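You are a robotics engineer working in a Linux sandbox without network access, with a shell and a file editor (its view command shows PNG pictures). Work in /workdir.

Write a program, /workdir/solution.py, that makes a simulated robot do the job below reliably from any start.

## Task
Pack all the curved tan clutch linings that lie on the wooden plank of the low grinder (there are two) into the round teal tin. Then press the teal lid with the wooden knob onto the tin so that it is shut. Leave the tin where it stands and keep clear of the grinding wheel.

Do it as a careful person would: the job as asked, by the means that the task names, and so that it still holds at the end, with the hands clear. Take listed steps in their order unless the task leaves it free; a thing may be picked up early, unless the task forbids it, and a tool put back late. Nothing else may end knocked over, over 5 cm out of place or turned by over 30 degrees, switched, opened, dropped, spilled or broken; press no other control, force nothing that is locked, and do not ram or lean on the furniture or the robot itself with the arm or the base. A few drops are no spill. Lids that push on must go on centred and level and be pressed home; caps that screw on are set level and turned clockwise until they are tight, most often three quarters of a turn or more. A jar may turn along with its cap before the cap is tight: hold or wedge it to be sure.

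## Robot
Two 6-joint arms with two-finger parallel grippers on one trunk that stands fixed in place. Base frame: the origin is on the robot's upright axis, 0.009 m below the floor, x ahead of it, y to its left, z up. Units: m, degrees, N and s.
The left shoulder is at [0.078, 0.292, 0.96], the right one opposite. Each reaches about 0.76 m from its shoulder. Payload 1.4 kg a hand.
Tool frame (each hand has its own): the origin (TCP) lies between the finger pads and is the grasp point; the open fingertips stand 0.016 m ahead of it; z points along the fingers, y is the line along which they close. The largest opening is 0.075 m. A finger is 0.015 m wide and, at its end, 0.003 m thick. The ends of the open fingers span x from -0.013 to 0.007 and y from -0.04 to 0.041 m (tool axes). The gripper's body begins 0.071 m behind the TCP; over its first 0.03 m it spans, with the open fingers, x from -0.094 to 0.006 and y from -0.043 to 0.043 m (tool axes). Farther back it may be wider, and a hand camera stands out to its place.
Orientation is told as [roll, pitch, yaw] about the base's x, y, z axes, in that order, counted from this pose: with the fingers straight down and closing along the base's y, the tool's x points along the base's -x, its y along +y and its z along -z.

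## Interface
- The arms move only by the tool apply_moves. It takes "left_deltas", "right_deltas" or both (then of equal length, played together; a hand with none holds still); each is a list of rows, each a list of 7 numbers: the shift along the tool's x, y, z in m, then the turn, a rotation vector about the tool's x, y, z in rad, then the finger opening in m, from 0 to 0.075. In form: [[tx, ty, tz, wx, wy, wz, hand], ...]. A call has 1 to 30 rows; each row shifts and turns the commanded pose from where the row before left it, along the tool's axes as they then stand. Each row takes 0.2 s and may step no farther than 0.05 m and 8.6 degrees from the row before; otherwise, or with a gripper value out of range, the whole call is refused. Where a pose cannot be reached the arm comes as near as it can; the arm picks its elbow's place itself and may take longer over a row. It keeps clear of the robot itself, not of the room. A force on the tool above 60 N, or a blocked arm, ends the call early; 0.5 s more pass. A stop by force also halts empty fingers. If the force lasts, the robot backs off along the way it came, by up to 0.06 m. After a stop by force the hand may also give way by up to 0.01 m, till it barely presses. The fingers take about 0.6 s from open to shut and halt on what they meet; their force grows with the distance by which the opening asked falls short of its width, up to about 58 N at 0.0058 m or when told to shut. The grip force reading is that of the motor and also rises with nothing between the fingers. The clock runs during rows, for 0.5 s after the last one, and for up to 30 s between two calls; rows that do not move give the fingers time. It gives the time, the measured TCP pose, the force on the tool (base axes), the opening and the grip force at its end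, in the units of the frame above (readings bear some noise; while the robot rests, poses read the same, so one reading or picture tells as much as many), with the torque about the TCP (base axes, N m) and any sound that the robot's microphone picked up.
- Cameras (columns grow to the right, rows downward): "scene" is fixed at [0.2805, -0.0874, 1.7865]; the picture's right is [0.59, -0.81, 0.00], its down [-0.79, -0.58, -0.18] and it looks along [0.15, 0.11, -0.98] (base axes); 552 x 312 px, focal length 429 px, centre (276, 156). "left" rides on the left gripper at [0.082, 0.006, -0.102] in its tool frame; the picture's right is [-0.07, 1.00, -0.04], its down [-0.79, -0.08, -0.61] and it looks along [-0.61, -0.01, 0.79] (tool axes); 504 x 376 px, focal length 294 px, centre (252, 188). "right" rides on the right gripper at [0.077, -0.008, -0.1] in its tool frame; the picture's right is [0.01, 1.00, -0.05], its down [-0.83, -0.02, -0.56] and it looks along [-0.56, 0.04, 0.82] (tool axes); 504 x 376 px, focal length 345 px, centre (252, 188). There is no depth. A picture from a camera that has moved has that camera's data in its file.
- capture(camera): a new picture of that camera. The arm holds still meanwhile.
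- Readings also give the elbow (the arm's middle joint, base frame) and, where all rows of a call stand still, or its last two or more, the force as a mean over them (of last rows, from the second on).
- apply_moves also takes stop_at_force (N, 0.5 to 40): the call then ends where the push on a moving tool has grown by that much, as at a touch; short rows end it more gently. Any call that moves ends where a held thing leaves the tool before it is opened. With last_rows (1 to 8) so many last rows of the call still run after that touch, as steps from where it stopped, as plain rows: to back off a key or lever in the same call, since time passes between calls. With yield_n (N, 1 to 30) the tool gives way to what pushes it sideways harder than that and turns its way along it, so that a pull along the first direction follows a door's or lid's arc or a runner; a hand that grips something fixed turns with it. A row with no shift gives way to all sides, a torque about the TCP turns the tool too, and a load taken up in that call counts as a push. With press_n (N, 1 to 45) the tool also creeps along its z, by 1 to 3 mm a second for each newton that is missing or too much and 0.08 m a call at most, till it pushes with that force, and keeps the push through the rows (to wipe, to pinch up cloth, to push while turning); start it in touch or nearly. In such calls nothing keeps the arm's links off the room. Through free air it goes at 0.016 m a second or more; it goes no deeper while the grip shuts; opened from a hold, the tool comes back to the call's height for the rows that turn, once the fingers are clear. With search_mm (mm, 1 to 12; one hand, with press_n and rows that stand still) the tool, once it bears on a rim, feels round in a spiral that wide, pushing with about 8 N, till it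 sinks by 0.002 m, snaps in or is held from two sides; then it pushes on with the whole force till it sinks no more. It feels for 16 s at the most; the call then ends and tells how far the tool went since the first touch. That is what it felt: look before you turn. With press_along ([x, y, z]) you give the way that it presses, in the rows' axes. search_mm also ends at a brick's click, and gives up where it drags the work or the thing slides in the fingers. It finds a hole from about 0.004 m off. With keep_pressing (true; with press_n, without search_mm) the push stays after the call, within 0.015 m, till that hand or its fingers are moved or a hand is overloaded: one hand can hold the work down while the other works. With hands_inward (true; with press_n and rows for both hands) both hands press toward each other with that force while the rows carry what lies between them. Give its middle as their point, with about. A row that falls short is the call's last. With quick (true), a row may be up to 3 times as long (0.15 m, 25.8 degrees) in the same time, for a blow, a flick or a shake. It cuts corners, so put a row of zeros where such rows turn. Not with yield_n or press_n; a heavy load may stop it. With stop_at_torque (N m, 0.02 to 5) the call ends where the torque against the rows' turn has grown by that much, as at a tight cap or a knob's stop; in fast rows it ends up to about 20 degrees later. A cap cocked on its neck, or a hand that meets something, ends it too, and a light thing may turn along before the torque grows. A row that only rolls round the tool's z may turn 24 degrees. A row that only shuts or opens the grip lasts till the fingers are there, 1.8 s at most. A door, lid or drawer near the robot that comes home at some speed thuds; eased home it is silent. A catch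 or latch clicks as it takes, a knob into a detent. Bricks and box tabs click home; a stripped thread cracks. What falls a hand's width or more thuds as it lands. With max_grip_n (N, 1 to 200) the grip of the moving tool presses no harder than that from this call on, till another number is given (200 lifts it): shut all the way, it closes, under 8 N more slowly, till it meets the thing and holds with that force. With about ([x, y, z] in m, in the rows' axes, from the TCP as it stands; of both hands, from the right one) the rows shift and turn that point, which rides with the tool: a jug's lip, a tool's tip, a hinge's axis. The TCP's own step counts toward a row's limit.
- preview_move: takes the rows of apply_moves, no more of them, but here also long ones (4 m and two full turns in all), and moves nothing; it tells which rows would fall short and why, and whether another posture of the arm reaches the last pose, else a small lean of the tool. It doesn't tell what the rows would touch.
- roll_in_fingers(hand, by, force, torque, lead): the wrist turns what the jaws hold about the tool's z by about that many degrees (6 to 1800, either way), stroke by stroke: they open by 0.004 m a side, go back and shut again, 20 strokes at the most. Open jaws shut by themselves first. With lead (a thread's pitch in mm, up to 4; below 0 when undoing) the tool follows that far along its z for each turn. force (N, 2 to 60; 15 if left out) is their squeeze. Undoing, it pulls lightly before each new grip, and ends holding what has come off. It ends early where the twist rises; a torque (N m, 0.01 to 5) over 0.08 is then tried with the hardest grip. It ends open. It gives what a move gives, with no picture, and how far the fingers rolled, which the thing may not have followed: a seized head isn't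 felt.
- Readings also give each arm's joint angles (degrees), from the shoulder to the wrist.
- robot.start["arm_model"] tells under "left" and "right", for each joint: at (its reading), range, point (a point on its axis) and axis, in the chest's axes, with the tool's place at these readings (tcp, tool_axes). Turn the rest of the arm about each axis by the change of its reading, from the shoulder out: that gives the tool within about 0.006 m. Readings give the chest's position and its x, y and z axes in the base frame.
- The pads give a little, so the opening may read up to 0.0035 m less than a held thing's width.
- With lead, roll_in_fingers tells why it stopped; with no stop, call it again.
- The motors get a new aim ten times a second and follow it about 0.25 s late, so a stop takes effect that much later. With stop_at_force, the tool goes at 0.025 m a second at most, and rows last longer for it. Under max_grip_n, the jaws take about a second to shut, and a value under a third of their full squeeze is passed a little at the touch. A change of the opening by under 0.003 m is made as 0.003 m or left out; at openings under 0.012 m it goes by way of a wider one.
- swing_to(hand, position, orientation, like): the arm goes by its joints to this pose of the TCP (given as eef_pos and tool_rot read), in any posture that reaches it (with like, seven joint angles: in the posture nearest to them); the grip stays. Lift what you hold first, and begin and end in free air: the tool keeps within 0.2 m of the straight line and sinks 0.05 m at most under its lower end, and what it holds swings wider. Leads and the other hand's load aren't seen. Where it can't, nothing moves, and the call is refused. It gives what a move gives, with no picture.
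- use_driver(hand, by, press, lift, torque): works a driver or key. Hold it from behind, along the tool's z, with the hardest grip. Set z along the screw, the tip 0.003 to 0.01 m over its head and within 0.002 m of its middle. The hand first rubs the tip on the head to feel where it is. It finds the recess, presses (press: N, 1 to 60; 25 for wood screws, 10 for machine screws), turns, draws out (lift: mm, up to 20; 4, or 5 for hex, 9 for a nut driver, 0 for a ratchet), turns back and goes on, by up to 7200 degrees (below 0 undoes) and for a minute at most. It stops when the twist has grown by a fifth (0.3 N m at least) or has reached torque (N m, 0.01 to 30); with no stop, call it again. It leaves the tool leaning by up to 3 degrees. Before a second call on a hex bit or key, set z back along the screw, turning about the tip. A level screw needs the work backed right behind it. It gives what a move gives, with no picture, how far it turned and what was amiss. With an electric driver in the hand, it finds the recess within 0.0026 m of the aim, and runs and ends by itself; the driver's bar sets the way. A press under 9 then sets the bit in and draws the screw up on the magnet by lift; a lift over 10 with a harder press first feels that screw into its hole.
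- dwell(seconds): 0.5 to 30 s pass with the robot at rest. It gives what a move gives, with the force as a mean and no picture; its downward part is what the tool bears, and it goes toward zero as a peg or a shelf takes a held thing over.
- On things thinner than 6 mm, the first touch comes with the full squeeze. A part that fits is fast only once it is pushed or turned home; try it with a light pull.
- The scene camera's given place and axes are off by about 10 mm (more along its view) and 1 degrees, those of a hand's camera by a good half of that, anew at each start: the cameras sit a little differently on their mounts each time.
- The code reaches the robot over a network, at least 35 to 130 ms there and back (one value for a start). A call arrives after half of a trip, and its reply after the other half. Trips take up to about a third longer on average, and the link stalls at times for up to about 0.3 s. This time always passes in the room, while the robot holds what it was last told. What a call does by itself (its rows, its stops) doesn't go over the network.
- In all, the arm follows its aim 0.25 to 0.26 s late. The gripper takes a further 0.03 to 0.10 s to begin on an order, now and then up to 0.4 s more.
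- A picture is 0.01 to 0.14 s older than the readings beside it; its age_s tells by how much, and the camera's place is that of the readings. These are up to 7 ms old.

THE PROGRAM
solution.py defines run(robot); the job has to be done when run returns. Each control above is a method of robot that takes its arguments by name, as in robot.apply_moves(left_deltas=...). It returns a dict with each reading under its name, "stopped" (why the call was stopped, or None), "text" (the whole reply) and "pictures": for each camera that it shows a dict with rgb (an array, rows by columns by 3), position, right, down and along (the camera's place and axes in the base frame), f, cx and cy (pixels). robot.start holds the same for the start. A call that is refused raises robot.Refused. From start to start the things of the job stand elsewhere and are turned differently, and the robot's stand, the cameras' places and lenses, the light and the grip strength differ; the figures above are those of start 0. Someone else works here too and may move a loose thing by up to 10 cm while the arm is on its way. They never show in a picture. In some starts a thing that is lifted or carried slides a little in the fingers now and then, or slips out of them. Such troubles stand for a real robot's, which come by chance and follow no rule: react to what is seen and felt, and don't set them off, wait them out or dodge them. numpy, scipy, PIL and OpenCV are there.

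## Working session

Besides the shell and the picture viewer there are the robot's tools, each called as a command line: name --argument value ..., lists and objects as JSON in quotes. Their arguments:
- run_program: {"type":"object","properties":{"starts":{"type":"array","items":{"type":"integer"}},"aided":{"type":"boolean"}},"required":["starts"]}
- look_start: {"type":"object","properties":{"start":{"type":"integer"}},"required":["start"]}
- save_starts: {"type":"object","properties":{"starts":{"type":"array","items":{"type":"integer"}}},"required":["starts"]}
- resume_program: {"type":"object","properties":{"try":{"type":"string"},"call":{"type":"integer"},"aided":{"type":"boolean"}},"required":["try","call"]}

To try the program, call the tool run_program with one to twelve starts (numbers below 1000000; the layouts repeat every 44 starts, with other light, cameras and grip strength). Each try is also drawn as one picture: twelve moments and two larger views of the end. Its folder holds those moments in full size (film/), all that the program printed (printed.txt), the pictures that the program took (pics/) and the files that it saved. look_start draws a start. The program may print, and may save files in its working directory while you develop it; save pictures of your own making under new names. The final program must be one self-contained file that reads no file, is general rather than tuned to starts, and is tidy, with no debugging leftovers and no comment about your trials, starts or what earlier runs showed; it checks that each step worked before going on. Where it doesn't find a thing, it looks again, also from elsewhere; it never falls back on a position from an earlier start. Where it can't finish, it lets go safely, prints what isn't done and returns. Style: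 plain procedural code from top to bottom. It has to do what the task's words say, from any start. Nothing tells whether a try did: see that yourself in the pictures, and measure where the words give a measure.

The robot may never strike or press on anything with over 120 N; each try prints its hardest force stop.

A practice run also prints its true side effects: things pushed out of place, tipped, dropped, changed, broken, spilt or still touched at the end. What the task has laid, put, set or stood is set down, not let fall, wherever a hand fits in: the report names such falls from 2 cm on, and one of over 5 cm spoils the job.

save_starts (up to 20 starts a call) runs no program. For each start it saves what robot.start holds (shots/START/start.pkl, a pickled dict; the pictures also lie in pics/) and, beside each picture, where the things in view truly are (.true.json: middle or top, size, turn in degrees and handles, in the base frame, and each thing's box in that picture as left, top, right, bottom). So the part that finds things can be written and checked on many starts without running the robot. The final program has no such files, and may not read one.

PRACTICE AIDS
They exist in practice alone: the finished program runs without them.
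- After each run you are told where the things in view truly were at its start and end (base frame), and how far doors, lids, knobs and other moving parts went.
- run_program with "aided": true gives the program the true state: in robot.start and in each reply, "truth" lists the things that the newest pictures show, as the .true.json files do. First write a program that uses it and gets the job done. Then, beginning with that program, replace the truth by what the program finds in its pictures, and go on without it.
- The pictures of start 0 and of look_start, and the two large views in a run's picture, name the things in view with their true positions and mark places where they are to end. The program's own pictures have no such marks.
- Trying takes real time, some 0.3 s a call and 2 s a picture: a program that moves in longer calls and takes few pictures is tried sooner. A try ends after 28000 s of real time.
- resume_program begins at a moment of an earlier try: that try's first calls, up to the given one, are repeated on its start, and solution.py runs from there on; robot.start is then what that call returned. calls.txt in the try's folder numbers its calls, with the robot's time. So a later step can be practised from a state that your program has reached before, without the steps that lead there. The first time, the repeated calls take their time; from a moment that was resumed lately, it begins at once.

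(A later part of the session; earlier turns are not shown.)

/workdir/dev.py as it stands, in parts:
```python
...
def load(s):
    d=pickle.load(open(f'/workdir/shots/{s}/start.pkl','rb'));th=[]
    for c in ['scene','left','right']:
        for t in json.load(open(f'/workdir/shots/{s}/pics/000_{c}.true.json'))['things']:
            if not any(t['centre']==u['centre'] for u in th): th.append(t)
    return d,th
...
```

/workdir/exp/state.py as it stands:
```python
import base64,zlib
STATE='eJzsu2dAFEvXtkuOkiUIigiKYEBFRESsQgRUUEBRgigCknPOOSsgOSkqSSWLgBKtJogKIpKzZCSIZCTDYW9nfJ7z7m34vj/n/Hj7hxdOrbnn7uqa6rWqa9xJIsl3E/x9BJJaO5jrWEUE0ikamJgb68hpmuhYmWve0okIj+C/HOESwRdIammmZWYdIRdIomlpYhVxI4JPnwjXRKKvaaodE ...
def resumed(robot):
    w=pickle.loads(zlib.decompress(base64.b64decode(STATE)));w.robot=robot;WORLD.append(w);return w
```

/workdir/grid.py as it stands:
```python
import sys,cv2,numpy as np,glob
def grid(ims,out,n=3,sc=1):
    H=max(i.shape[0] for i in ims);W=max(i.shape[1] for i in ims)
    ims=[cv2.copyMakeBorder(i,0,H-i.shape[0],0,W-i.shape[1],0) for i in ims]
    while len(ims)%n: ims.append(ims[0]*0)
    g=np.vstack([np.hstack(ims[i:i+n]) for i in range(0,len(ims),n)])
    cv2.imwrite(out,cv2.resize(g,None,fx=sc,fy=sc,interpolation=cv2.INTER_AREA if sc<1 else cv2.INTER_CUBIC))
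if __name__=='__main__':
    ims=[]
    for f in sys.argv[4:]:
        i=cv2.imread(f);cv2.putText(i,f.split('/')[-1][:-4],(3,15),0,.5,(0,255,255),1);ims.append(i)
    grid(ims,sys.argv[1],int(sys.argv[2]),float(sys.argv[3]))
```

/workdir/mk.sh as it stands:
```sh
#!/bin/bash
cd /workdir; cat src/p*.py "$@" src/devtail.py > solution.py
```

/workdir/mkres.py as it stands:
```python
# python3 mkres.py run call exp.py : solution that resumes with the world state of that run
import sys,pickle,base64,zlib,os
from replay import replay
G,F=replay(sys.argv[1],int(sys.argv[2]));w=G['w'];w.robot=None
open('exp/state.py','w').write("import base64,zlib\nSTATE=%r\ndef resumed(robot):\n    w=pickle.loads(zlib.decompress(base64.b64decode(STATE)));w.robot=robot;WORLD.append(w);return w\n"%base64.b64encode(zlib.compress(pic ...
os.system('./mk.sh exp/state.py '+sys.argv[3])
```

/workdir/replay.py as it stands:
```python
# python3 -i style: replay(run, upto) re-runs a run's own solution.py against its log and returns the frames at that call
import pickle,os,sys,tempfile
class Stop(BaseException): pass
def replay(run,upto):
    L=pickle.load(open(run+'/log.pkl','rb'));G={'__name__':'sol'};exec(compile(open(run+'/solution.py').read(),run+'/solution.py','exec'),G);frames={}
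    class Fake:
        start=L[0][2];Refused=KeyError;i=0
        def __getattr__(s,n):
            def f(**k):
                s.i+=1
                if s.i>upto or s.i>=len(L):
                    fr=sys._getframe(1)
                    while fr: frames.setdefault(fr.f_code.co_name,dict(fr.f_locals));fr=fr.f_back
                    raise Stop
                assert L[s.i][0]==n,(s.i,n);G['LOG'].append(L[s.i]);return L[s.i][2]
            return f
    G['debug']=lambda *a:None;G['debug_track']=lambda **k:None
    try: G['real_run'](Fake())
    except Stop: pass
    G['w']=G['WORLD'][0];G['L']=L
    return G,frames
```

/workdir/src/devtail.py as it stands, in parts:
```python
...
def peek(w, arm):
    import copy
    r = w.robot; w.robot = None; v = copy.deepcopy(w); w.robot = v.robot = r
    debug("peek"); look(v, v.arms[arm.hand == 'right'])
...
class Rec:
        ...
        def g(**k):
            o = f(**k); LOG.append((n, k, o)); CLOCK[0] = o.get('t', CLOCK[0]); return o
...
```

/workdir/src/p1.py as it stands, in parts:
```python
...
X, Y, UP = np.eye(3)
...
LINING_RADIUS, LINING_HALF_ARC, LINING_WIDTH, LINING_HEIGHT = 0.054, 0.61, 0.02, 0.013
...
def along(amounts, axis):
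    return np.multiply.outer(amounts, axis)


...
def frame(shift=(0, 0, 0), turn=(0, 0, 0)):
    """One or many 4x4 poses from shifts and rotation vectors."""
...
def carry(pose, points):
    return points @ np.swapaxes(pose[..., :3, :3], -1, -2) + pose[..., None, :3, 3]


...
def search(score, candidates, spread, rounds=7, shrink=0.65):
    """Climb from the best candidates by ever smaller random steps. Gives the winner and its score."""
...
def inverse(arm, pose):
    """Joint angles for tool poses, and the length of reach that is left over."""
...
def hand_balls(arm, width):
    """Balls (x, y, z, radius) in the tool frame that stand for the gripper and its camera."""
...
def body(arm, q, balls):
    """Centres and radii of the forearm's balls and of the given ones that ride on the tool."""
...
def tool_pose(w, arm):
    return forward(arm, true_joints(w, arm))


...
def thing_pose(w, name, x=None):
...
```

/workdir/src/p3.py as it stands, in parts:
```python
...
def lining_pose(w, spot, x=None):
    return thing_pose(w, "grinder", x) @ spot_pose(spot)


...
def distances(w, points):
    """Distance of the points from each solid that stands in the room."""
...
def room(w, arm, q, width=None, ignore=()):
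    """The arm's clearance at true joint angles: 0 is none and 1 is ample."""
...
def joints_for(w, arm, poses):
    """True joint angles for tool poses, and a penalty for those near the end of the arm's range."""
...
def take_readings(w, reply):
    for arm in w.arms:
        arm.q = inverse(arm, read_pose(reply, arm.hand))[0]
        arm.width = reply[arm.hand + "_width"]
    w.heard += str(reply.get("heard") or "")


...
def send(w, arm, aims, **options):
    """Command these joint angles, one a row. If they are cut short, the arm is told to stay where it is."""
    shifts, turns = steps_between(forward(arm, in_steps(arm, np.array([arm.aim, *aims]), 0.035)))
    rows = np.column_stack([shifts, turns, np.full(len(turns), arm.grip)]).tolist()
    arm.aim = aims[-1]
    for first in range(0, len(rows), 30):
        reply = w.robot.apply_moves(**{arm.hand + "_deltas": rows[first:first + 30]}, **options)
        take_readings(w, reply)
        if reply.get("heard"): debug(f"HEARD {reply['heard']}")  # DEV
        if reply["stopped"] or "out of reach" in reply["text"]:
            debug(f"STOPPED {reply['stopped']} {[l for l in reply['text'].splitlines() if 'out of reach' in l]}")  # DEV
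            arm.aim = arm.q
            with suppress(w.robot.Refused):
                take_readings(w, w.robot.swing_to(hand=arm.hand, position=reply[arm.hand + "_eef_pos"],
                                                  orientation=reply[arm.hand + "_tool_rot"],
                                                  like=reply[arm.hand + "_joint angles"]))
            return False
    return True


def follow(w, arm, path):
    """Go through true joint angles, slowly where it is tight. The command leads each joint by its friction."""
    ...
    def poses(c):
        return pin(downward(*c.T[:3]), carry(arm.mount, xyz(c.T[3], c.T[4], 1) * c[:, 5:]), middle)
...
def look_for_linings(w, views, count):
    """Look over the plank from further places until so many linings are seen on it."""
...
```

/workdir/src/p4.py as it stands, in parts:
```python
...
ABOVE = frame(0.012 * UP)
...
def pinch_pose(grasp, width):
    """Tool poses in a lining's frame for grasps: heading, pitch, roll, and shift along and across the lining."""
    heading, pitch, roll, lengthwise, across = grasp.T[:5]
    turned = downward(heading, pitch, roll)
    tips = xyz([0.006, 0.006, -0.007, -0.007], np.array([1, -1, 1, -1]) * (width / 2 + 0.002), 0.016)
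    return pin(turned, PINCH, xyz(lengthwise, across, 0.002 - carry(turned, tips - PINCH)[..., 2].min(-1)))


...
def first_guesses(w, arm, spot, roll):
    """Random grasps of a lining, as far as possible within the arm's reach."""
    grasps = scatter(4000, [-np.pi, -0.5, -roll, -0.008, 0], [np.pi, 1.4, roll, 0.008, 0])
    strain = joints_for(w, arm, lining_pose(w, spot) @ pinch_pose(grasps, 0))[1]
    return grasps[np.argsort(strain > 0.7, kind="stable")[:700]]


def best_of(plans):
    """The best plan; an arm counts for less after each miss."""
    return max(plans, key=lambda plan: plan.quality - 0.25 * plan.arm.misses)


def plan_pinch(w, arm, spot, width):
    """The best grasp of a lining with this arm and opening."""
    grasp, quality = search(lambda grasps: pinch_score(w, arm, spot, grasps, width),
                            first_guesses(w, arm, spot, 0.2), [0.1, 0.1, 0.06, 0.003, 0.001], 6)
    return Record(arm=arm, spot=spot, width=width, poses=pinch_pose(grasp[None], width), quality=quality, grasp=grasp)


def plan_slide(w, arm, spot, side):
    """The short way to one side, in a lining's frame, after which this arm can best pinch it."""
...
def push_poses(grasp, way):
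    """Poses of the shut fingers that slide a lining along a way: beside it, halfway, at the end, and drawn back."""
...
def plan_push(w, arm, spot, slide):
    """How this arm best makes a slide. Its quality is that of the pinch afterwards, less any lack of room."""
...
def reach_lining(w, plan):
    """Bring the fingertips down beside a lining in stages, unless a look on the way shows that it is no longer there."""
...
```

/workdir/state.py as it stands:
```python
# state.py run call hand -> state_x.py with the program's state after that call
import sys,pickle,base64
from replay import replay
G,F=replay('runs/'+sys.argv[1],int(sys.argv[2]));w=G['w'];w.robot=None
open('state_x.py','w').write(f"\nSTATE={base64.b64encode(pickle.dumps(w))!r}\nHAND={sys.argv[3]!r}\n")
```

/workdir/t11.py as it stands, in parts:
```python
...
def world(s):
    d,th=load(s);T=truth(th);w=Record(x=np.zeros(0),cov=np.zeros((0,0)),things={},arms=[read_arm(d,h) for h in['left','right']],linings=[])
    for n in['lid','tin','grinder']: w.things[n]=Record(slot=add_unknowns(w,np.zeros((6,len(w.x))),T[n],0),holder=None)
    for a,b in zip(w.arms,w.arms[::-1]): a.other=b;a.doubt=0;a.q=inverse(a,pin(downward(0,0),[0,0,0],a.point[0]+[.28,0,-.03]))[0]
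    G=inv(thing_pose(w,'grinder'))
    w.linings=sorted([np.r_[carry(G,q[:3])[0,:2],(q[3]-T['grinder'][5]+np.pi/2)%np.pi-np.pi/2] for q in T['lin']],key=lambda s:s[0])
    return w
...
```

run_program --starts '[13240,13237,13241,13243,13232,13242,13206,13207]' --aided true

```text
start 13240: the program ran to its end; ended at 263 s after 130 calls; force stops 0; side effects: none; picture: runs/049_start13240/film.png
truly, at the start (base frame, m): clutch lining middle [0.485, -0.041, 0.562], turned -14.0 degrees; packing tin middle [0.466, 0.048, 0.58], turned -91.0 degrees; clutch lining middle [0.408, -0.013, 0.562], turned -78.0 degrees; lid middle [0.577, 0.086, 0.577], turned -91.0 degrees; low grinder wheel middle [0.617, -0.231, 0.68], turned to -0.0 degrees (shut 0.0, open 360.0); low grinder switch middle [0.572, -0.271, 0.593], turned to -12.0 degrees (shut -12.0, open 12.0)
truly, at the end (base frame, m): packing tin middle [0.466, 0.048, 0.58], turned -91.0 degrees; low grinder wheel middle [0.617, -0.231, 0.68], turned to -0.0 degrees (shut 0.0, open 360.0); low grinder switch middle [0.572, -0.271, 0.593], turned to -12.0 degrees (shut -12.0, open 12.0); lid middle [0.466, 0.048, 0.613], turned -91.0 degrees
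truly, parts that move: low grinder wheel turns from 0 (shut) to 360 (open) degrees: -0 at the start, -0 to -0 on the way, -0 at the end; low grinder switch turns from -12 (shut) to 12 (open) degrees: -12 at the start, -12 to -12 on the way, -12 at the end; fan rotor turns from 0 (shut) to 360 (open) degrees: 0 at the start, 0 to 0 on the way, 0 at the end
Both linings are in the tin and its lid is pressed home.

start 13237: the program ran to its end; ended at 323 s after 200 calls; force stops 0; side effects: none; picture: runs/049_start13237/film.png
truly, at the start (base frame, m): clutch lining middle [0.532, -0.097, 0.553], turned -173.0 degrees; packing tin middle [0.531, 0.005, 0.572], turned -95.0 degrees; clutch lining middle [0.469, -0.039, 0.553], turned -70.0 degrees; low grinder wheel middle [0.663, -0.284, 0.672], turned to -0.0 degrees (shut 0.0, open 360.0); low grinder switch middle [0.615, -0.32, 0.584], turned to -12.0 degrees (shut -12.0, open 12.0)
truly, at the end (base frame, m): packing tin middle [0.528, 0.005, 0.572], turned -93.0 degrees; low grinder wheel middle [0.663, -0.284, 0.672], turned to -0.0 degrees (shut 0.0, open 360.0); low grinder switch middle [0.615, -0.32, 0.584], turned to -12.0 degrees (shut -12.0, open 12.0); lid middle [0.528, 0.005, 0.605], turned -44.0 degrees
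truly, parts that move: low grinder wheel turns from 0 (shut) to 360 (open) degrees: -0 at the start, -0 to -0 on the way, -0 at the end; low grinder switch turns from -12 (shut) to 12 (open) degrees: -12 at the start, -12 to -12 on the way, -12 at the end; fan rotor turns from 0 (shut) to 360 (open) degrees: 0 at the start, 0 to 0 on the way, 0 at the end
Both linings are in the tin and its lid is pressed home.

start 13241: the program ran to its end; ended at 179 s after 75 calls; force stops 0; side effects: none; picture: runs/049_start13241/film.png
truly, at the start (base frame, m): clutch lining middle [0.552, -0.072, 0.565], turned -157.0 degrees; packing tin middle [0.544, 0.014, 0.584], turned -89.0 degrees; clutch lining middle [0.482, -0.027, 0.565], turned -69.0 degrees; lid middle [0.653, 0.055, 0.581], turned -89.0 degrees; low grinder wheel middle [0.703, -0.261, 0.684], turned to -0.0 degrees (shut 0.0, open 360.0)
truly, at the end (base frame, m): clutch lining middle [0.56, -0.073, 0.565], turned -157.0 degrees; packing tin middle [0.544, 0.014, 0.584], turned -89.0 degrees; clutch lining middle [0.551, 0.015, 0.569], turned 22.0 degrees; low grinder wheel middle [0.703, -0.261, 0.684], turned to -0.0 degrees (shut 0.0, open 360.0); fan rotor middle [0.203, -0.468, 0.544], turned to 0.0 degrees (shut 0.0, open 360.0); low grinder switch middle [0.659, -0.302, 0.596], turned to -12.0 degrees (shut -12.0, open 12.0)
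truly, parts that move: low grinder wheel turns from 0 (shut) to 360 (open) degrees: -0 at the start, -0 to -0 on the way, -0 at the end; fan rotor turns from 0 (shut) to 360 (open) degrees: 0 at the start, 0 to 0 on the way, 0 at the end; low grinder switch turns from -12 (shut) to 12 (open) degrees: -12 at the start, -12 to -12 on the way, -12 at the end
Not done: a lining was not found. 1 of 2 linings are packed and the tin is not shut.

start 13243: the program ran to its end; ended at 111 s after 45 calls; force stops 0; side effects: none; picture: runs/049_start13243/film.png
truly, at the start (base frame, m): clutch lining middle [0.496, -0.075, 0.556], turned -40.0 degrees; packing tin middle [0.493, 0.036, 0.575], turned -93.0 degrees; clutch lining middle [0.428, -0.011, 0.556], turned -76.0 degrees; lid middle [0.605, 0.07, 0.572], turned -93.0 degrees; low grinder wheel middle [0.633, -0.248, 0.675], turned to -0.0 degrees (shut 0.0, open 360.0); low grinder switch middle [0.587, -0.286, 0.587], turned to -12.0 degrees (shut -12.0, open 12.0)
truly, at the end (base frame, m): clutch lining middle [0.496, -0.075, 0.556], turned -40.0 degrees; packing tin middle [0.493, 0.037, 0.575], turned -94.0 degrees; clutch lining middle [0.43, -0.007, 0.556], turned -74.0 degrees; low grinder wheel middle [0.633, -0.248, 0.675], turned to -0.0 degrees (shut 0.0, open 360.0); low grinder switch middle [0.587, -0.286, 0.587], turned to -12.0 degrees (shut -12.0, open 12.0); fan rotor middle [0.121, -0.422, 0.535], turned to 0.0 degrees (shut 0.0, open 360.0)
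truly, parts that move: low grinder wheel turns from 0 (shut) to 360 (open) degrees: -0 at the start, -0 to -0 on the way, -0 at the end; low grinder switch turns from -12 (shut) to 12 (open) degrees: -12 at the start, -12 to -12 on the way, -12 at the end; fan rotor turns from 0 (shut) to 360 (open) degrees: 0 at the start, 0 to 0 on the way, 0 at the end
Not done: the tin was lost from sight. 0 of 2 linings are packed and the tin is not shut.

start 13232: the program ran to its end; ended at 280 s after 143 calls; force stops 0; side effects: none; picture: runs/049_start13232/film.png
truly, at the start (base frame, m): clutch lining middle [0.568, -0.077, 0.558], turned 9.0 degrees; packing tin middle [0.558, 0.0, 0.577], turned -91.0 degrees; clutch lining middle [0.492, -0.032, 0.558], turned -77.0 degrees; lid middle [0.669, 0.039, 0.573], turned -91.0 degrees; low grinder wheel middle [0.712, -0.278, 0.677], turned to -0.0 degrees (shut 0.0, open 360.0)
truly, at the end (base frame, m): packing tin middle [0.56, 0.0, 0.577], turned -91.0 degrees; fan rotor middle [0.208, -0.475, 0.537], turned to 0.0 degrees (shut 0.0, open 360.0); low grinder wheel middle [0.712, -0.278, 0.677], turned to -0.0 degrees (shut 0.0, open 360.0); low grinder switch middle [0.667, -0.318, 0.589], turned to -12.0 degrees (shut -12.0, open 12.0)
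truly, parts that move: low grinder wheel turns from 0 (shut) to 360 (open) degrees: -0 at the start, -0 to -0 on the way, -0 at the end; fan rotor turns from 0 (shut) to 360 (open) degrees: 0 at the start, 0 to 0 on the way, 0 at the end; low grinder switch turns from -12 (shut) to 12 (open) degrees: -12 at the start, -12 to -12 on the way, -12 at the end
Both linings are in the tin and its lid is pressed home.

start 13242: the program ran to its end; ended at 174 s after 76 calls; force stops 0; side effects: none; picture: runs/049_start13242/film.png
truly, at the start (base frame, m): clutch lining middle [0.543, -0.092, 0.557], turned -47.0 degrees; packing tin middle [0.549, 0.003, 0.576], turned -91.0 degrees; clutch lining middle [0.486, -0.036, 0.557], turned -71.0 degrees; low grinder wheel middle [0.702, -0.274, 0.676], turned to -0.0 degrees (shut 0.0, open 360.0); lid middle [0.659, 0.042, 0.573], turned -91.0 degrees
truly, at the end (base frame, m): clutch lining middle [0.524, -0.077, 0.557], turned -18.0 degrees; packing tin middle [0.549, 0.003, 0.576], turned -91.0 degrees; clutch lining middle [0.551, -0.005, 0.561], turned 46.0 degrees; fan rotor middle [0.197, -0.47, 0.536], turned to 0.0 degrees (shut 0.0, open 360.0); low grinder wheel middle [0.702, -0.274, 0.676], turned to -0.0 degrees (shut 0.0, open 360.0); low grinder switch middle [0.657, -0.315, 0.588], turned to -12.0 degrees (shut -12.0, open 12.0)
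truly, parts that move: low grinder wheel turns from 0 (shut) to 360 (open) degrees: -0 at the start, -0 to -0 on the way, -0 at the end; fan rotor turns from 0 (shut) to 360 (open) degrees: 0 at the start, 0 to 0 on the way, 0 at the end; low grinder switch turns from -12 (shut) to 12 (open) degrees: -12 at the start, -12 to -12 on the way, -12 at the end
Not done: a lining was not found. 1 of 2 linings are packed and the tin is not shut.

start 13206: the program ran to its end; ended at 114 s after 50 calls; force stops 0; side effects: none; picture: runs/049_start13206/film.png
truly, at the start (base frame, m): clutch lining middle [0.571, -0.055, 0.559], turned 28.0 degrees; packing tin middle [0.54, 0.037, 0.577], turned -83.0 degrees; clutch lining middle [0.48, -0.023, 0.559], turned -74.0 degrees; lid middle [0.645, 0.089, 0.574], turned -83.0 degrees; low grinder wheel middle [0.728, -0.219, 0.677], turned to -0.0 degrees (shut 0.0, open 360.0); low grinder switch middle [0.689, -0.265, 0.59], turned to -12.0 degrees (shut -12.0, open 12.0); fan rotor middle [0.253, -0.479, 0.538], turned to 0.0 degrees (shut 0.0, open 360.0)
truly, at the end (base frame, m): 
truly, parts that move: low grinder wheel turns from 0 (shut) to 360 (open) degrees: -0 at the start, -0 to -0 on the way, -0 at the end; low grinder switch turns from -12 (shut) to 12 (open) degrees: -12 at the start, -12 to -12 on the way, -12 at the end; fan rotor turns from 0 (shut) to 360 (open) degrees: 0 at the start, 0 to 0 on the way, 0 at the end
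Not done: the tin was lost from sight. 0 of 2 linings are packed and the tin is not shut.

start 13207: the program ran to its end; ended at 218 s after 110 calls; force stops 0; side effects: none; picture: runs/049_start13207/film.png
truly, at the start (base frame, m): clutch lining middle [0.504, -0.12, 0.555], turned -151.0 degrees; packing tin middle [0.526, -0.03, 0.573], turned -94.0 degrees; clutch lining middle [0.449, -0.061, 0.555], turned -85.0 degrees; low grinder wheel middle [0.662, -0.317, 0.673], turned to -0.0 degrees (shut 0.0, open 360.0); low grinder switch middle [0.615, -0.354, 0.585], turned to -12.0 degrees (shut -12.0, open 12.0); lid middle [0.639, 0.002, 0.57], turned -94.0 degrees
truly, at the end (base frame, m): packing tin middle [0.527, -0.031, 0.573], turned -94.0 degrees; low grinder wheel middle [0.662, -0.317, 0.673], turned to -0.0 degrees (shut 0.0, open 360.0); low grinder switch middle [0.615, -0.354, 0.585], turned to -12.0 degrees (shut -12.0, open 12.0); lid middle [0.527, -0.031, 0.606], turned -95.0 degrees; fan rotor middle [0.146, -0.481, 0.533], turned to 0.0 degrees (shut 0.0, open 360.0)
truly, parts that move: low grinder wheel turns from 0 (shut) to 360 (open) degrees: -0 at the start, -0 to -0 on the way, -0 at the end; low grinder switch turns from -12 (shut) to 12 (open) degrees: -12 at the start, -12 to -12 on the way, -12 at the end; fan rotor turns from 0 (shut) to 360 (open) degrees: 0 at the start, 0 to 0 on the way, 0 at the end
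Both linings are in the tin and its lid is pressed home.
```

```bash
cd /workdir && for r in runs/049*; do echo -n "${r##*start}: "; grep "FAULT\|HEARD\|FILL\|] pinch\|second\|] hold" $r/dbg.txt | sed 's/ t=[0-9]*\] /]/; s/\(pinch \[[^]]*\]\).*/\1/; s/\(hold [a-z]*\).*/\1/; s/  */ /g; s/\([0-9]\.[0-9][0-9][0-9]\)[0-9]*/\1/g' | tr '\n' ';'; echo; done; grep "] lining" runs/049_start13241/dbg.txt | tail -5;  grep "] lining" runs/049_start13242/dbg.txt | tail -5;  grep -A30 FAULT runs/049_start13243/dbg.txt | grep look | cut -c1-130; python3 grid.py g.jpg 4 0.7 $(ls runs/049_start13241/v*.jpg | tail -5 | head -4) $(ls runs/049_start13242/v*.jpg | tail -5 | head -4)
```

```text
13206: [15]pinch [-0.128 -0.076 2.739];[30]FAULT moved tin [0.059 0.013 0. ];
13207: [14]pinch [-0.146 -0.073 2.767];[37]FILL 0.22;[43]pinch [-0.068 -0.051 1.604];[60]FAULT lining at [ 2. -1. 60.] low 47;[67]FILL 0.30;[67]hold left;[81]FAULT moved tin [ 0.007 -0.059 0. ];[85]second search found tin;[102]HEARD snap;
13232: [12]second search found grinder;[14]pinch [-0.146 -0.063 2.838];[41]FILL 0.24;[45]pinch [-0.068 -0.021 1.204];[60]FAULT lining at [ 68. -57. 65.] low 60;[66]FILL 0.24;[70]pinch [-0.050 -0.058 2.102];[94]FILL 0.26;[94]hold left;[94]FAULT moved lid [0.040 0.058 0. ];[107]hold left;[135]HEARD snap;
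13237: [14]pinch [-0.126 -0.066 3.015];[38]FILL 0.23;[42]pinch [-0.046 -0.035 1.232];[54]FAULT lining at [ 70. -52. 43.] low 39;[61]FILL 0.23;[65]pinch [-0.064 -0.046 1.288];[87]FILL 0.27;[87]hold left;[98]FAULT moved tin [ 0.089 -0.038 0. ];[120]second search found lid;[161]second search found tin;[166]hold left;[192]HEARD snap;
13240: [14]pinch [-0.115 -0.072 2.824];[29]FAULT moved tin [-0.037 -0.079 0. ];[31]second search found tin;[42]FILL 0.23;[47]pinch [-0.051 -0.020 0.824];[60]FAULT lining at [ 71. -23. 68.] low 64;[67]FILL 0.22;[72]pinch [-0.069 -0.017 1.171];[100]FILL 0.36;[100]hold left;[122]HEARD snap;
13241: [14]pinch [-0.137 -0.063 2.933 ];[38]FILL 0.22;[42]pinch [-0.061 -0.027 1.402];[54]FAULT lining at [ 57. -14. 71.] low 66;[61]FILL 0.24;
13242: [14]pinch [-0.138 -0.065 2.942];[39]FILL 0.16;[43]pinch [-0.060 -0.044 0.201];[55]FAULT lining at [ 45. -45. 90.] low 80;[62]FILL 0.15;
13243: [14]pinch [-0.127 -0.069 2.875];[26]FAULT moved tin [ 0.045 -0.031 0. ];
[42 t=83] lining [-0.0613 -0.0278  1.4026] 0.74
[65 t=138] lining [ 0.0092  0.1337 -0.0319] 0.28
[68 t=149] lining [-0.1746  0.0745  1.5295] 0.31
[71 t=160] lining [-0.174   0.0747  1.496 ] 0.28
[74 t=171] lining [-0.0205  0.1405 -0.047 ] 0.28
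[43 t=85] lining [-0.0607 -0.0448  0.2017] 0.73
[66 t=135] lining [-0.0566  0.1232  1.5306] 0.36
[69 t=145] lining [0.0689 0.0864 0.6799] 0.32
[72 t=155] lining [0.0639 0.0623 1.5768] 0.35
[75 t=166] lining [ 0.0576 -0.0595  1.4989] 0.39
[28 t=56] look right ['grinder', 'lid'] hand shift [-0.2 -2.5 -1. ] grinder:0.95/21/0.19 lid:0.61/36/0.22
[30 t=58] look right ['grinder', 'lid'] hand shift [ 1.  -3.2 -1.1] grinder:0.89/22/0.18 lid:0.44/34/0.12 rim:0.18/34/0.55
[32 t=60] look right ['grinder', 'lid'] hand shift [-0.5  1.8  1. ] grinder:0.95/19/0.12 lid:0.54/35/0.20
[34 t=63] look right ['grinder'] hand shift [ 0.9 -1.6 -0.5] grinder:0.96/28/0.17 rim:-0.03/40/1.93
[39 t=83] look right ['grinder', 'lid'] hand shift [-0.9  0.6  0.9] grinder:0.82/17/0.14 lid:1.00/21/0.20
[42 t=98] look right ['lid'] hand shift [-0.3  1.8 -0.7] lid:0.96/24/0.29
[44 t=102] look right ['lid'] hand shift [ 0.4 -1.6 -0.9] lid:0.94/50/0.19
```

View /workdir/g.jpg

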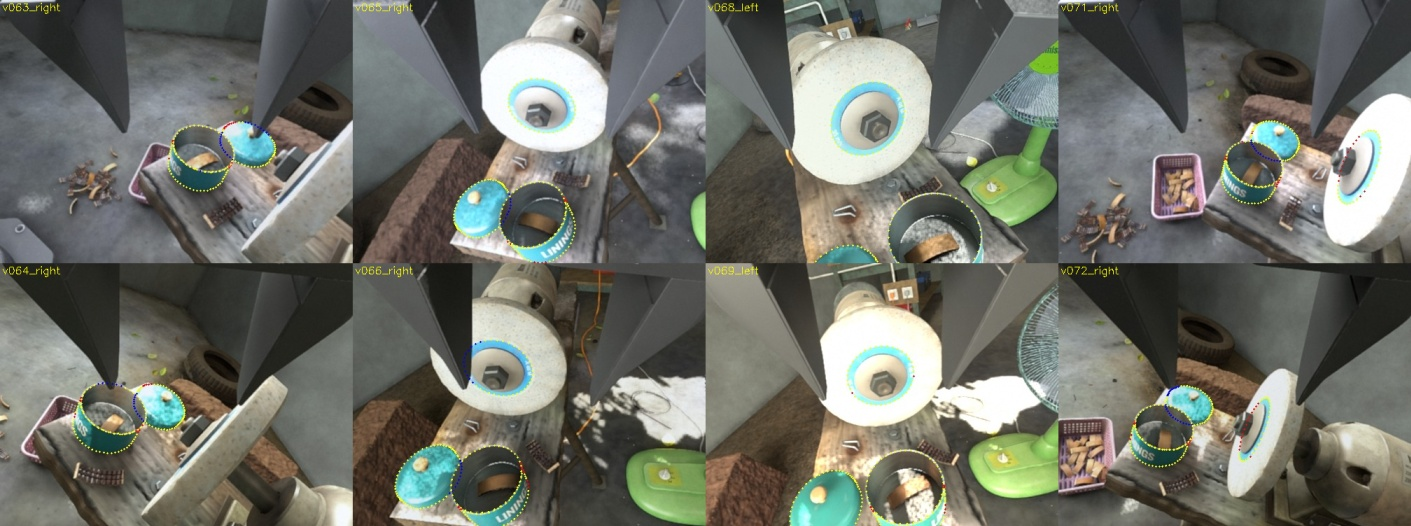

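```bash
cd /workdir && cat t42.py; grep "pinch\|PUSH" runs/044_start13225/dbg.txt; python3 -c "
import pickle,numpy as np
w=pickle.load(open('runs/044_start13225/world.pkl','rb'));print(np.degrees(w.arms[1].limits).round())"
```

```text
from t11 import *
S=STARTS[int(sys.argv[1])::2] if len(sys.argv)==2 else map(int,sys.argv[1:])
for s in S:
    w=world(s);row=''
    for k in range(5):
        if not w.linings: break
        p=max([best_of(plan_pinch(w,a,sp,wd) for a in w.arms for wd in(.032,.046)) for sp in w.linings],key=lambda p:min(p.quality,.5)+norm(p.spot[:2]));spot=p.spot;a=p.arm;g=p.grasp
        row+=f" | ({spot[0]*1000:4.0f},{spot[1]*1000:3.0f},{np.degrees(spot[2]):3.0f}) q={p.quality:5.2f}"
        u=best_push(w,spot) if p.quality<.2 else p
        if u.quality>p.quality+.4: row+=f" PUSH {u.quality:.2f}";spot[:]=u.outcome;continue
        C,rad=body(a,inverse(a,lining_pose(w,spot)@p.poses[0])[0],hand_balls(a,p.width));D={k[:3]:int((v-rad).min()*1000) for k,v in distances(w,C).items()}
        row+=f" {a.hand[0]}{p.width*1000:.0f} psi{(np.degrees(g[0])+90)%180-90:3.0f} th{np.degrees(g[1]):2.0f} w{D['gri']:3d} t{D['tin']:3d} f{brink(squared(spot,g))*1000:3.0f} in{(overhang(spot)-overhang(squared(spot,g)))*1000:2.0f}"
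        w.linings=[x for x in w.linings if x is not spot]
    print(f'{s:2d}',row)
[15 t=27] pinch [-0.1292 -0.0729  2.6941] right 0.046 [-2.9576  0.0691  0.1288 -0.004  -0.0009] 0.81
[43 t=81] pinch [-0.0328  0.0605  2.071 ] right 0.032 [-0.7431  0.7637 -0.1917  0.0173  0.0017] -1.88
[[-148.  -88.    2.  -88.    2. -118.]
 [ 173.  118.  175.   88.  178.  118.]]
```

```bash
cd /workdir && cat > t55.py <<'E'
from t11 import *
w=world(25);w.linings=[min(w.linings,key=lambda s:norm(s[:2]))];spot=w.linings[0];print(spot)
def gaps(a,P,wd):
    q,st=joints_for(w,a,P);C,rad=body(a,q,hand_balls(a,wd));D=distances(w,C);g=D['grinder']-rad;m=g.argmin()
    return {k[:3]:int((v-rad).min()*1000) for k,v in D.items()},'strain %.2f'%st,(carry(inv(P),C[m])[0]*1000).round(),(carry(inv(thing_pose(w,'grinder')),C[m])[0]*1000).round(),np.degrees(q).round()
for side in(-1,1):
    sl=[plan_slide(w,a,spot,side) for a in w.arms];print([(s.way,round(s.quality,2)) for s in sl]);s=best_of(sl)
    for a in w.arms:
        p=plan_push(w,a,spot,s);print(' ',a.hand,round(p.quality,2),p.outcome,gaps(a,lining_pose(w,spot)@p.poses[0],0))
E
OMP_NUM_THREADS=1 python3 t55.py
```

```text
[-0.031   0.0612 -1.0542]
[(array([ 0.0157, -0.0403,  0.    ]), np.float64(-3.2)), (array([ 0.0005, -0.034 ,  0.    ]), np.float64(-0.73))]
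  left -10.86 [-0.0603  0.0439 -1.0542] ({'gri': 2, 'pla': 10, 'lid': 13, 'tin': -3, 'lin': -2}, 'strain 5.87', array([-95.,  19., -74.]), array([-43.,  20., 121.]), array([ 36., 113.,  14.,   7.,  73., -72.]))
  right -2.51 [-0.0603  0.0439 -1.0542] ({'gri': 9, 'pla': 6, 'lid': 32, 'tin': 0, 'lin': 2}, 'strain 0.60', array([-86., -35., -78.]), array([-29., 106., 140.]), array([ 27., 100.,  36.,  14., 122.,   7.]))
[(array([-0.0043, -0.0141,  0.    ]), np.float64(-4.61)), (array([-0.001 , -0.0227,  0.    ]), np.float64(-2.02))]
  left -12.69 [-0.0513  0.0508 -1.0542] ({'gri': 11, 'pla': 15, 'lid': 21, 'tin': 5, 'lin': 2}, 'strain 9.52', array([  79.,   23., -131.]), array([-45., -61., 104.]), array([ 38., 112.,  14.,  15.,  99., 100.]))
  right -3.2 [-0.0513  0.0508 -1.0542] ({'gri': 10, 'pla': 6, 'lid': 31, 'tin': 2, 'lin': 3}, 'strain 0.32', array([ -2., -35., -78.]), array([-38.,  32.,  90.]), array([ 28.,  97.,  45.,   4., 125.,   5.]))
```

```bash
cd /workdir && cat > t56.py <<'E'
exec(open('t55.py').read().split('for side')[0])
for a in w.arms:
  for wd in (.032,.046):
    p=plan_pinch(w,a,spot,wd);print('plan',a.hand,wd,p.grasp,round(p.quality,2),gaps(a,lining_pose(w,spot)@p.poses[0],wd)[:4])
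a=w.arms[1]
for wd in (.032,.04,.046):
  for mr,ml in((.2,.018),(.2,.026),(.35,.018),(.35,.026),(.5,.026)):
    def score(g):
        P=lining_pose(w,spot)@pinch_pose(g,wd);q,st=joints_for(w,a,np.array([P,ABOVE@P]))
        return room(w,a,q,wd,['other arm']).min(0)-st[0]-50*(abs(g[:,2])-mr).clip(0)-500*(abs(g[:,3])-ml).clip(0)-500*(abs(g[:,4])-.01).clip(0)
    g,q=search(score,first_guesses(w,a,spot,mr),[.15,.15,.1,.006,.002],14,.8);print(wd,g.round(3),round(q,2),gaps(a,lining_pose(w,spot)@pinch_pose(g[None],wd)[0],wd)[:4])
E
OMP_NUM_THREADS=1 python3 t56.py | sed 's/array//g; s/  */ /g'
```

```text
[-0.031 0.0612 -1.0542]
plan left 0.032 [ 1.0829 1.0391 0.1847 -0.0059 -0.0018] -4.57 ({'gri': 0, 'pla': -17, 'lid': 11, 'tin': -10, 'lin': -4}, 'strain 0.81', ([-93., -41., -63.]), ([-48., 4., 121.]))
plan left 0.046 [ 1.1041 1.0254 0.1454 -0.0097 -0.002 ] -4.76 ({'gri': -1, 'pla': -15, 'lid': 7, 'tin': -10, 'lin': -1}, 'strain 0.88', ([-93., -46., -54.]), ([-40., 7., 119.]))
plan right 0.032 [ 2.4057 0.706 -0.2095 -0.018 -0.0018] -2.05 ({'gri': 3, 'pla': 2, 'lid': 12, 'tin': 1, 'lin': 0}, 'strain 0.03', ([-23., -35., -78.]), ([-33., 34., 101.]))
plan right 0.046 [ 2.2415 0.9456 -0.1753 -0.0176 -0.0012] -3.06 ({'gri': 1, 'pla': -3, 'lid': 8, 'tin': -6, 'lin': 2}, 'strain 0.00', ([-44., -48., -63.]), ([-22., 33., 100.]))
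0.032 [ 2.146 0.835 -0.2 -0.018 -0.007] -0.18 ({'gri': 9, 'pla': 2, 'lid': 11, 'tin': 0, 'lin': -3}, 'strain 0.01', ([-93., -39., -54.]), ([-24., 80., 131.]))
0.032 [ 2.355 0.794 -0.2 -0.026 -0.002] 0.24 ({'gri': 9, 'pla': 2, 'lid': 6, 'tin': 1, 'lin': 0}, 'strain 0.00', ([-93., -39., -54.]), ([-24., 98., 131.]))
0.032 [ 2.246 0.662 -0.35 -0.018 -0.005] 0.21 ({'gri': 15, 'pla': 2, 'lid': 9, 'tin': 1, 'lin': 1}, 'strain 0.23', ([ -2., -35., -78.]), ([-55., 22., 94.]))
0.032 [ 2.348 0.634 -0.316 -0.026 0.001] 0.4 ({'gri': 15, 'pla': 2, 'lid': 5, 'tin': 5, 'lin': 2}, 'strain 0.25', ([-59., -34., -40.]), ([-29., 99., 98.]))
0.032 [ 2.358 0.621 -0.314 -0.026 0.001] 0.4 ({'gri': 14, 'pla': 2, 'lid': 5, 'tin': 6, 'lin': 2}, 'strain 0.26', ([-61., -37., -47.]), ([-29., 97., 105.]))
0.04 [ 2.107 0.856 -0.2 -0.018 -0.009] -0.06 ({'gri': 9, 'pla': 2, 'lid': 6, 'tin': -2, 'lin': -2}, 'strain 0.01', ([-93., -43., -54.]), ([-24., 74., 133.]))
0.04 [ 2.287 0.838 -0.199 -0.026 -0.004] 0.1 ({'gri': 8, 'pla': 2, 'lid': 2, 'tin': -1, 'lin': 0}, 'strain 0.00', ([-93., -43., -54.]), ([-23., 89., 133.]))
0.04 [ 2.229 0.689 -0.347 -0.018 -0.006] 0.28 ({'gri': 14, 'pla': 2, 'lid': 6, 'tin': 1, 'lin': 3}, 'strain 0.20', ([-24., -25., -7.]), ([-28., 76., 53.]))
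0.04 [ 2.29 0.61 -0.35 -0.021 -0.004] 0.32 ({'gri': 14, 'pla': 2, 'lid': 3, 'tin': 4, 'lin': 3}, 'strain 0.29', ([-77., -41., -47.]), ([-28., 104., 117.]))
0.04 [ 2.318 0.605 -0.356 -0.022 -0.003] 0.32 ({'gri': 14, 'pla': 2, 'lid': 3, 'tin': 4, 'lin': 4}, 'strain 0.29', ([-38., -31., -23.]), ([-28., 87., 74.]))
0.046 [ 2.082 0.93 -0.199 -0.018 -0.003] -0.31 ({'gri': 5, 'pla': -1, 'lid': 6, 'tin': -4, 'lin': 0}, 'strain 0.00', ([-93., -46., -54.]), ([-20., 68., 135.]))
0.046 [ 2.175 0.852 -0.2 -0.024 -0.009] -0.02 ({'gri': 9, 'pla': 2, 'lid': 0, 'tin': -1, 'lin': 0}, 'strain 0.00', ([-93., -46., -54.]), ([-23., 80., 134.]))
0.046 [ 2.229 0.669 -0.349 -0.018 -0.007] 0.19 ({'gri': 11, 'pla': 2, 'lid': 3, 'tin': 1, 'lin': 5}, 'strain 0.23', ([-24., -28., -7.]), ([-26., 75., 55.]))
0.046 [ 2.231 0.702 -0.335 -0.019 -0.006] 0.21 ({'gri': 11, 'pla': 2, 'lid': 2, 'tin': 0, 'lin': 5}, 'strain 0.18', ([-93., -46., -54.]), ([-26., 100., 136.]))
0.046 [ 2.257 0.657 -0.354 -0.02 -0.005] 0.22 ({'gri': 12, 'pla': 2, 'lid': 2, 'tin': 2, 'lin': 6}, 'strain 0.24', ([-24., -28., -7.]), ([-25., 78., 55.]))
```

```bash
cd /workdir && cat > t57.py <<'E'
exec(open('t55.py').read().split('for side')[0])
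a=w.arms[1]
for h in map(float,sys.argv[1:]):
  print('heading',h)
  for y in (.07,.055,.04,.025,.01):
    row=''
    for x in (-.075,-.065,-.055,-.045):
        spot[:]=x,y,np.radians(h);p=plan_pinch(w,a,spot,.032);g=gaps(a,lining_pose(w,spot)@p.poses[0],.032)[0];row+=f" | {p.quality:5.2f} w{g['gri']:2d} t{g['tin']:2d} l{g['lid']:2d}"
    print(f'{y:.3f}',row)
E
export OMP_NUM_THREADS=1; python3 t57.py 120 140 > a.txt & python3 t57.py 95 70 > b.txt; wait; cat a.txt b.txt
```

```text
[-0.031   0.0612 -1.0542]
heading 120.0
0.070  | -0.38 w 9 t-4 l 0 | -0.24 w10 t 0 l 2 | -0.51 w10 t 2 l 1 | -0.99 w 8 t 0 l 1
0.055  | -0.63 w 4 t-7 l17 | -0.47 w 8 t-3 l13 | -0.64 w 8 t 0 l10 | -1.17 w 9 t 3 l 6
0.040  | -0.81 w 4 t-8 l25 | -0.67 w 6 t-5 l24 | -0.81 w 6 t-3 l22 | -1.59 w 6 t 0 l21
0.025  | -1.18 w 3 t-9 l33 | -1.18 w 2 t-5 l30 | -1.31 w 6 t-3 l28 | -1.84 w 4 t-1 l31
0.010  | -1.06 w 6 t-5 l69 | -1.08 w 6 t-2 l65 | -1.32 w 7 t 6 l72 | -1.49 w 5 t 5 l70
heading 140.0
0.070  | -0.85 w 9 t-4 l 1 | -0.84 w 8 t-2 l 2 | -1.14 w 7 t-1 l 0 | -1.78 w 7 t 3 l 3
0.055  | -1.04 w 4 t-7 l17 | -0.90 w 7 t-3 l14 | -1.11 w 7 t-1 l12 | -1.58 w 7 t-1 l10
0.040  | -1.15 w 5 t-8 l28 | -1.08 w 5 t-5 l26 | -1.15 w 6 t-3 l23 | -1.66 w 4 t-1 l24
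0.025  | -1.48 w 2 t-12 l38 | -1.47 w 3 t-10 l37 | -1.64 w 4 t-4 l32 | -2.37 w 0 t-9 l33
0.010  | -1.48 w 2 t-6 l66 | -1.67 w 3 t-8 l42 | -1.67 w 4 t-7 l40 | -2.00 w 5 t-7 l38
[-0.031   0.0612 -1.0542]
heading 95.0
0.070  | -0.11 w 9 t-1 l 0 | -0.04 w10 t 0 l 2 | -0.08 w10 t 5 l 2 | -0.34 w 9 t 0 l 5
0.055  | -0.29 w10 t-1 l 1 | -0.25 w10 t 0 l 2 | -0.51 w 8 t 3 l 5 | -1.09 w 4 t 6 l11
0.040  | -0.75 w 6 t-7 l23 | -0.61 w 6 t-4 l22 | -1.07 w 7 t-1 l25 | -1.81 w 0 t 2 l20
0.025  | -1.09 w 4 t-8 l31 | -1.13 w 3 t-8 l53 | -0.87 w 5 t-4 l56 | -0.91 w 5 t-3 l60
0.010  | -0.80 w 5 t-8 l64 | -0.20 w 9 t 0 l69 | -0.23 w 9 t 0 l66 | -0.25 w 9 t 3 l72
heading 70.0
0.070  | -0.15 w 8 t-3 l-2 |  0.08 w10 t 0 l 0 |  0.04 w11 t 0 l 4 | -0.30 w10 t-2 l12
0.055  | -0.17 w 9 t-2 l 2 | -0.13 w 9 t-1 l 7 | -0.30 w 9 t-2 l14 | -0.71 w 7 t-4 l19
0.040  | -0.63 w 8 t-4 l10 | -0.64 w 6 t-5 l17 | -0.82 w 7 t-4 l22 | -1.26 w 4 t-6 l27
0.025  | -1.19 w 4 t-10 l23 | -1.25 w 1 t-11 l31 | -0.78 w 4 t-5 l55 | -0.63 w 7 t-4 l60
0.010  | -0.71 w 7 t-7 l61 | -0.29 w 8 t-3 l63 | -0.03 w10 t 0 l68 |  0.09 w10 t 0 l68
```

```bash
cd /workdir && cat > t58.py <<'E'
exec(open('t55.py').read().split('for side')[0])
a=w.arms[1]
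for way in ([-.012,-.028,0],[-.006,-.03,0]):
  way=np.array(way)
  for ml in (0.,.006,.012,.018,.024):
    def score(g):
        P=push_poses(g,way);q,st=joints_for(w,a,lining_pose(w,spot)@np.array([ABOVE@P[0],*P]))
        l,ac,_=carry(P[0],.016*UP)[:,0].T
        return room(w,a,q,0,['other arm','lining']).min(0)-st.max(0)-8*(abs(ac)-.018)-500*(-l-ml).clip(0)
    g,q=search(score,first_guesses(w,a,spot,1.),[.15,.15,.1,.006,.0],14,.8);P=push_poses(g,way)
    print((spot+carry(frame(turn=spot*UP),way)[0])[:2],g.round(2),round(q,2),carry(P[0],.016*UP)[0].round(3),gaps(a,lining_pose(w,spot)@P[0],0)[:2],gaps(a,lining_pose(w,spot)@P[2],0)[:1])
E
OMP_NUM_THREADS=1 python3 t58.py | sed "s/array//g; s/  */ /g; s/'//g"
```

```text
[-0.031 0.0612 -1.0542]
[-0.0613 0.0578] [ 2.19 0.86 -0.48 0. 0. ] -0.88 [0. 0.032 0.011] ({gri: 2, pla: 6, lid: 40, tin: 0, lin: 3}, strain 0.12) ({gri: 22, pla: 6, lid: 27, tin: -9, lin: -5},)
[-0.0613 0.0578] [ 2.2 0.74 -0.49 -0.01 0. ] -0.36 [-0.006 0.03 0.011] ({gri: 6, pla: 6, lid: 34, tin: 5, lin: 3}, strain 0.29) ({gri: 29, pla: 6, lid: 20, tin: -3, lin: -5},)
[-0.0613 0.0578] [ 2.25 0.72 -0.49 -0.01 0. ] -0.25 [-0.011 0.029 0.01 ] ({gri: 8, pla: 6, lid: 33, tin: 5, lin: 3}, strain 0.29) ({gri: 30, pla: 6, lid: 16, tin: -2, lin: -4},)
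[-0.0613 0.0578] [ 2.35 0.68 -0.5 -0.02 0. ] -0.09 [-0.018 0.027 0.01 ] ({gri: 9, pla: 6, lid: 30, tin: 4, lin: 3}, strain 0.30) ({gri: 32, pla: 6, lid: 10, tin: -1, lin: -2},)
[-0.0613 0.0578] [ 2.33 0.77 -0.42 -0.02 0. ] -0.04 [-0.024 0.024 0.011] ({gri: 9, pla: 6, lid: 29, tin: 3, lin: 1}, strain 0.19) ({gri: 32, pla: 6, lid: 6, tin: -2, lin: 0},)
[-0.0601 0.0516] [ 2.18 0.85 -0.49 0. 0. ] -0.85 [-0. 0.032 0.011] ({gri: 3, pla: 6, lid: 38, tin: 0, lin: 3}, strain 0.14) ({gri: 20, pla: 6, lid: 30, tin: -9, lin: -4},)
[-0.0601 0.0516] [ 2.2 0.73 -0.49 -0.01 0. ] -0.35 [-0.006 0.03 0.01 ] ({gri: 6, pla: 6, lid: 34, tin: 5, lin: 3}, strain 0.30) ({gri: 26, pla: 6, lid: 24, tin: -3, lin: -3},)
[-0.0601 0.0516] [ 2.18 0.75 -0.44 -0.01 0. ] -0.18 [-0.012 0.029 0.011] ({gri: 8, pla: 6, lid: 34, tin: 3, lin: 3}, strain 0.29) ({gri: 27, pla: 6, lid: 21, tin: -2, lin: -2},)
[-0.0601 0.0516] [ 2.2 0.74 -0.42 -0.01 0. ] -0.18 [-0.015 0.028 0.011] ({gri: 9, pla: 6, lid: 32, tin: 3, lin: 3}, strain 0.28) ({gri: 28, pla: 6, lid: 18, tin: -2, lin: -1},)
[-0.0601 0.0516] [ 2.18 0.75 -0.44 -0.01 0. ] -0.19 [-0.012 0.029 0.011] ({gri: 8, pla: 6, lid: 34, tin: 3, lin: 3}, strain 0.29) ({gri: 28, pla: 6, lid: 21, tin: -2, lin: -2},)
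```

```bash
cd /workdir && cat > exp/drag.py <<'E'

def drag_poses(grasp, way):
    touch = frame(along(LINING_HEIGHT - 0.002 - grasp.T[3] ** 2 / (2 * LINING_RADIUS), UP)) @ pinch_pose(grasp * [1, 1, 1, 1, 0], 0)
    return np.array([frame(shift) @ touch for shift in (0 * way, way / 2, way, way + 0.012 * UP)])
def plan_drag(w, arm, spot, way):
    def score(g):
        P = drag_poses(g, way); q, st = joints_for(w, arm, lining_pose(w, spot) @ np.array([ABOVE @ P[0], *P]))
        return np.minimum(room(w, arm, q, 0, ['other arm', 'lining']).min(0), 1.3) - st.max(0) - (g[:, 3] / 0.01) ** 2
    g, q = search(score, first_guesses(w, arm, spot, 0.7), [.15, .15, .1, .004, .0], 10, .8)
    return Record(arm=arm, spot=spot, width=0, poses=drag_poses(g, way), quality=q, grasp=g)
def run(robot):
    w = resumed(robot); spot = w.linings[0]; arm = w.arms[1]
    way = carry(frame(turn=-spot * UP), np.array([-0.028, 0.003, 0]))[0]
    plan = plan_drag(w, arm, spot, way); print(spot, plan.grasp, plan.quality)
    if reach_lining(w, plan):
        P = lining_pose(w, spot) @ plan.poses
        arm.lift = -3
        follow(w, arm, inverse(arm, frame(-0.003 * UP) @ P[:1])[0]); print((tool_pose(w, arm) - P[0])[:3, 3]); peek(w, arm)
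        follow(w, arm, inverse(arm, frame(-0.003 * UP) @ P[1:3])[0]); print((tool_pose(w, arm) - P[2])[:3, 3]); peek(w, arm)
        arm.lift = 0
        follow(w, arm, inverse(arm, P[3:])[0]); peek(w, arm)
    look_for_linings(w, [], 1); print(w.linings)
E
OMP_NUM_THREADS=1 python3 mkres.py runs/044_start13225 43 exp/drag.py
```

```text
Not done: a lining cannot be reached without touching the wheel. 1 of 2 linings are packed and the tin is not shut.
```

resume_program --try "044_start13225" --call 43

```text
start 13225: the program ran to its end; ended at 104 s after 9 calls; force stops 0; side effects: none; picture: runs/050_start13225/film.png
truly, at the start (base frame, m): clutch lining middle [0.581, -0.118, 0.558], turned -124.0 degrees; packing tin middle [0.489, -0.046, 0.576], turned -95.0 degrees; clutch lining middle [0.418, -0.091, 0.558], turned -89.0 degrees; low grinder wheel middle [0.618, -0.335, 0.676], turned to -0.0 degrees (shut 0.0, open 360.0); low grinder switch middle [0.571, -0.372, 0.589], turned to -12.0 degrees (shut -12.0, open 12.0); lid middle [0.602, -0.016, 0.573], turned -95.0 degrees
truly, at the end (base frame, m): clutch lining middle [0.581, -0.118, 0.558], turned -124.0 degrees; packing tin middle [0.489, -0.046, 0.576], turned -95.0 degrees; clutch lining middle [0.486, -0.044, 0.562], turned -52.0 degrees; lid middle [0.602, -0.016, 0.573], turned -95.0 degrees; low grinder wheel middle [0.618, -0.335, 0.676], turned to -0.0 degrees (shut 0.0, open 360.0); low grinder switch middle [0.571, -0.372, 0.589], turned to -12.0 degrees (shut -12.0, open 12.0)
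truly, parts that move: low grinder wheel turns from 0 (shut) to 360 (open) degrees: -0 at the start, -0 to -0 on the way, -0 at the end; low grinder switch turns from -12 (shut) to 12 (open) degrees: -12 at the start, -12 to -12 on the way, -12 at the end
[-0.0328  0.0605  2.071 ] [-1.2358  0.7785 -0.348   0.0032  0.    ] 0.23240968273738838
[array([-0.0327,  0.0613,  2.0614])]
```

```bash
cd /workdir && cut -c1-140 runs/050_start13225/dbg.txt | head -8; cat > mkres.py <<'E'
# python3 mkres.py run call exp.py : solution that resumes with the world state of that run
import sys,pickle,base64,zlib,os
from replay import replay
n=int(sys.argv[2]);G,F=replay(sys.argv[1],n);w=G['w'];w.robot=None
for a in w.arms:
    P=G['read_pose'](G['L'][0][2],a.hand)
    for name,k,o in G['L'][:n+1]:
        if name=='swing_to' and k['hand']==a.hand: P=G['read_pose'](o,a.hand)
        for row in k.get(a.hand+'_deltas',[]): P=P@G['frame'](row[:3],row[3:6]);a.grip=row[6]
    a.aim=G['inverse'](a,P)[0]
open('exp/state.py','w').write("import base64,zlib\nSTATE=%r\ndef resumed(robot):\n    w=pickle.loads(zlib.decompress(base64.b64decode(STATE)));w.robot=robot;WORLD.append(w);return w\n"%base64.b64encode(zlib.compress(pickle.dumps(w))).decode())
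os.system('./mk.sh exp/state.py '+sys.argv[3])
E
OMP_NUM_THREADS=1 python3 mkres.py runs/044_start13225 43 exp/drag.py
```

```text
[1 t=84] route 1 1 enough 2.0 got 5.2 ends 6.3 6.4
[2 t=87] STOPPED None ['right hand out of reach, approached as far as the arm can: row 13 (row 13: the arm is stretched; short by 0.012 m an
[3 t=88] route 5 1 enough 2.0 got 2.9 ends 1.9 6.1
[6 t=96] look right ['grinder', 'lid', 'tin'] hand shift [-0.9  0.5 -0.8] grinder:1.00/25/0.16 tin:0.81/64/0.20 lid:1.00/55/0.19 rim:1.00/40
[6 t=96] route 1 1 enough 2.0 got 4.6 ends 6.0 7.0
[9 t=104] look right ['lid', 'tin'] hand shift [0.1 0.  0.5] tin:0.65/64/0.38 lid:0.91/53/0.19 rim:1.00/35/0.37
[9 t=104] lining [-0.0327  0.0613  2.0614] 0.65
[9 t=104] end real 97 s
Not done: a lining cannot be reached without touching the wheel. 1 of 2 linings are packed and the tin is not shut.
```

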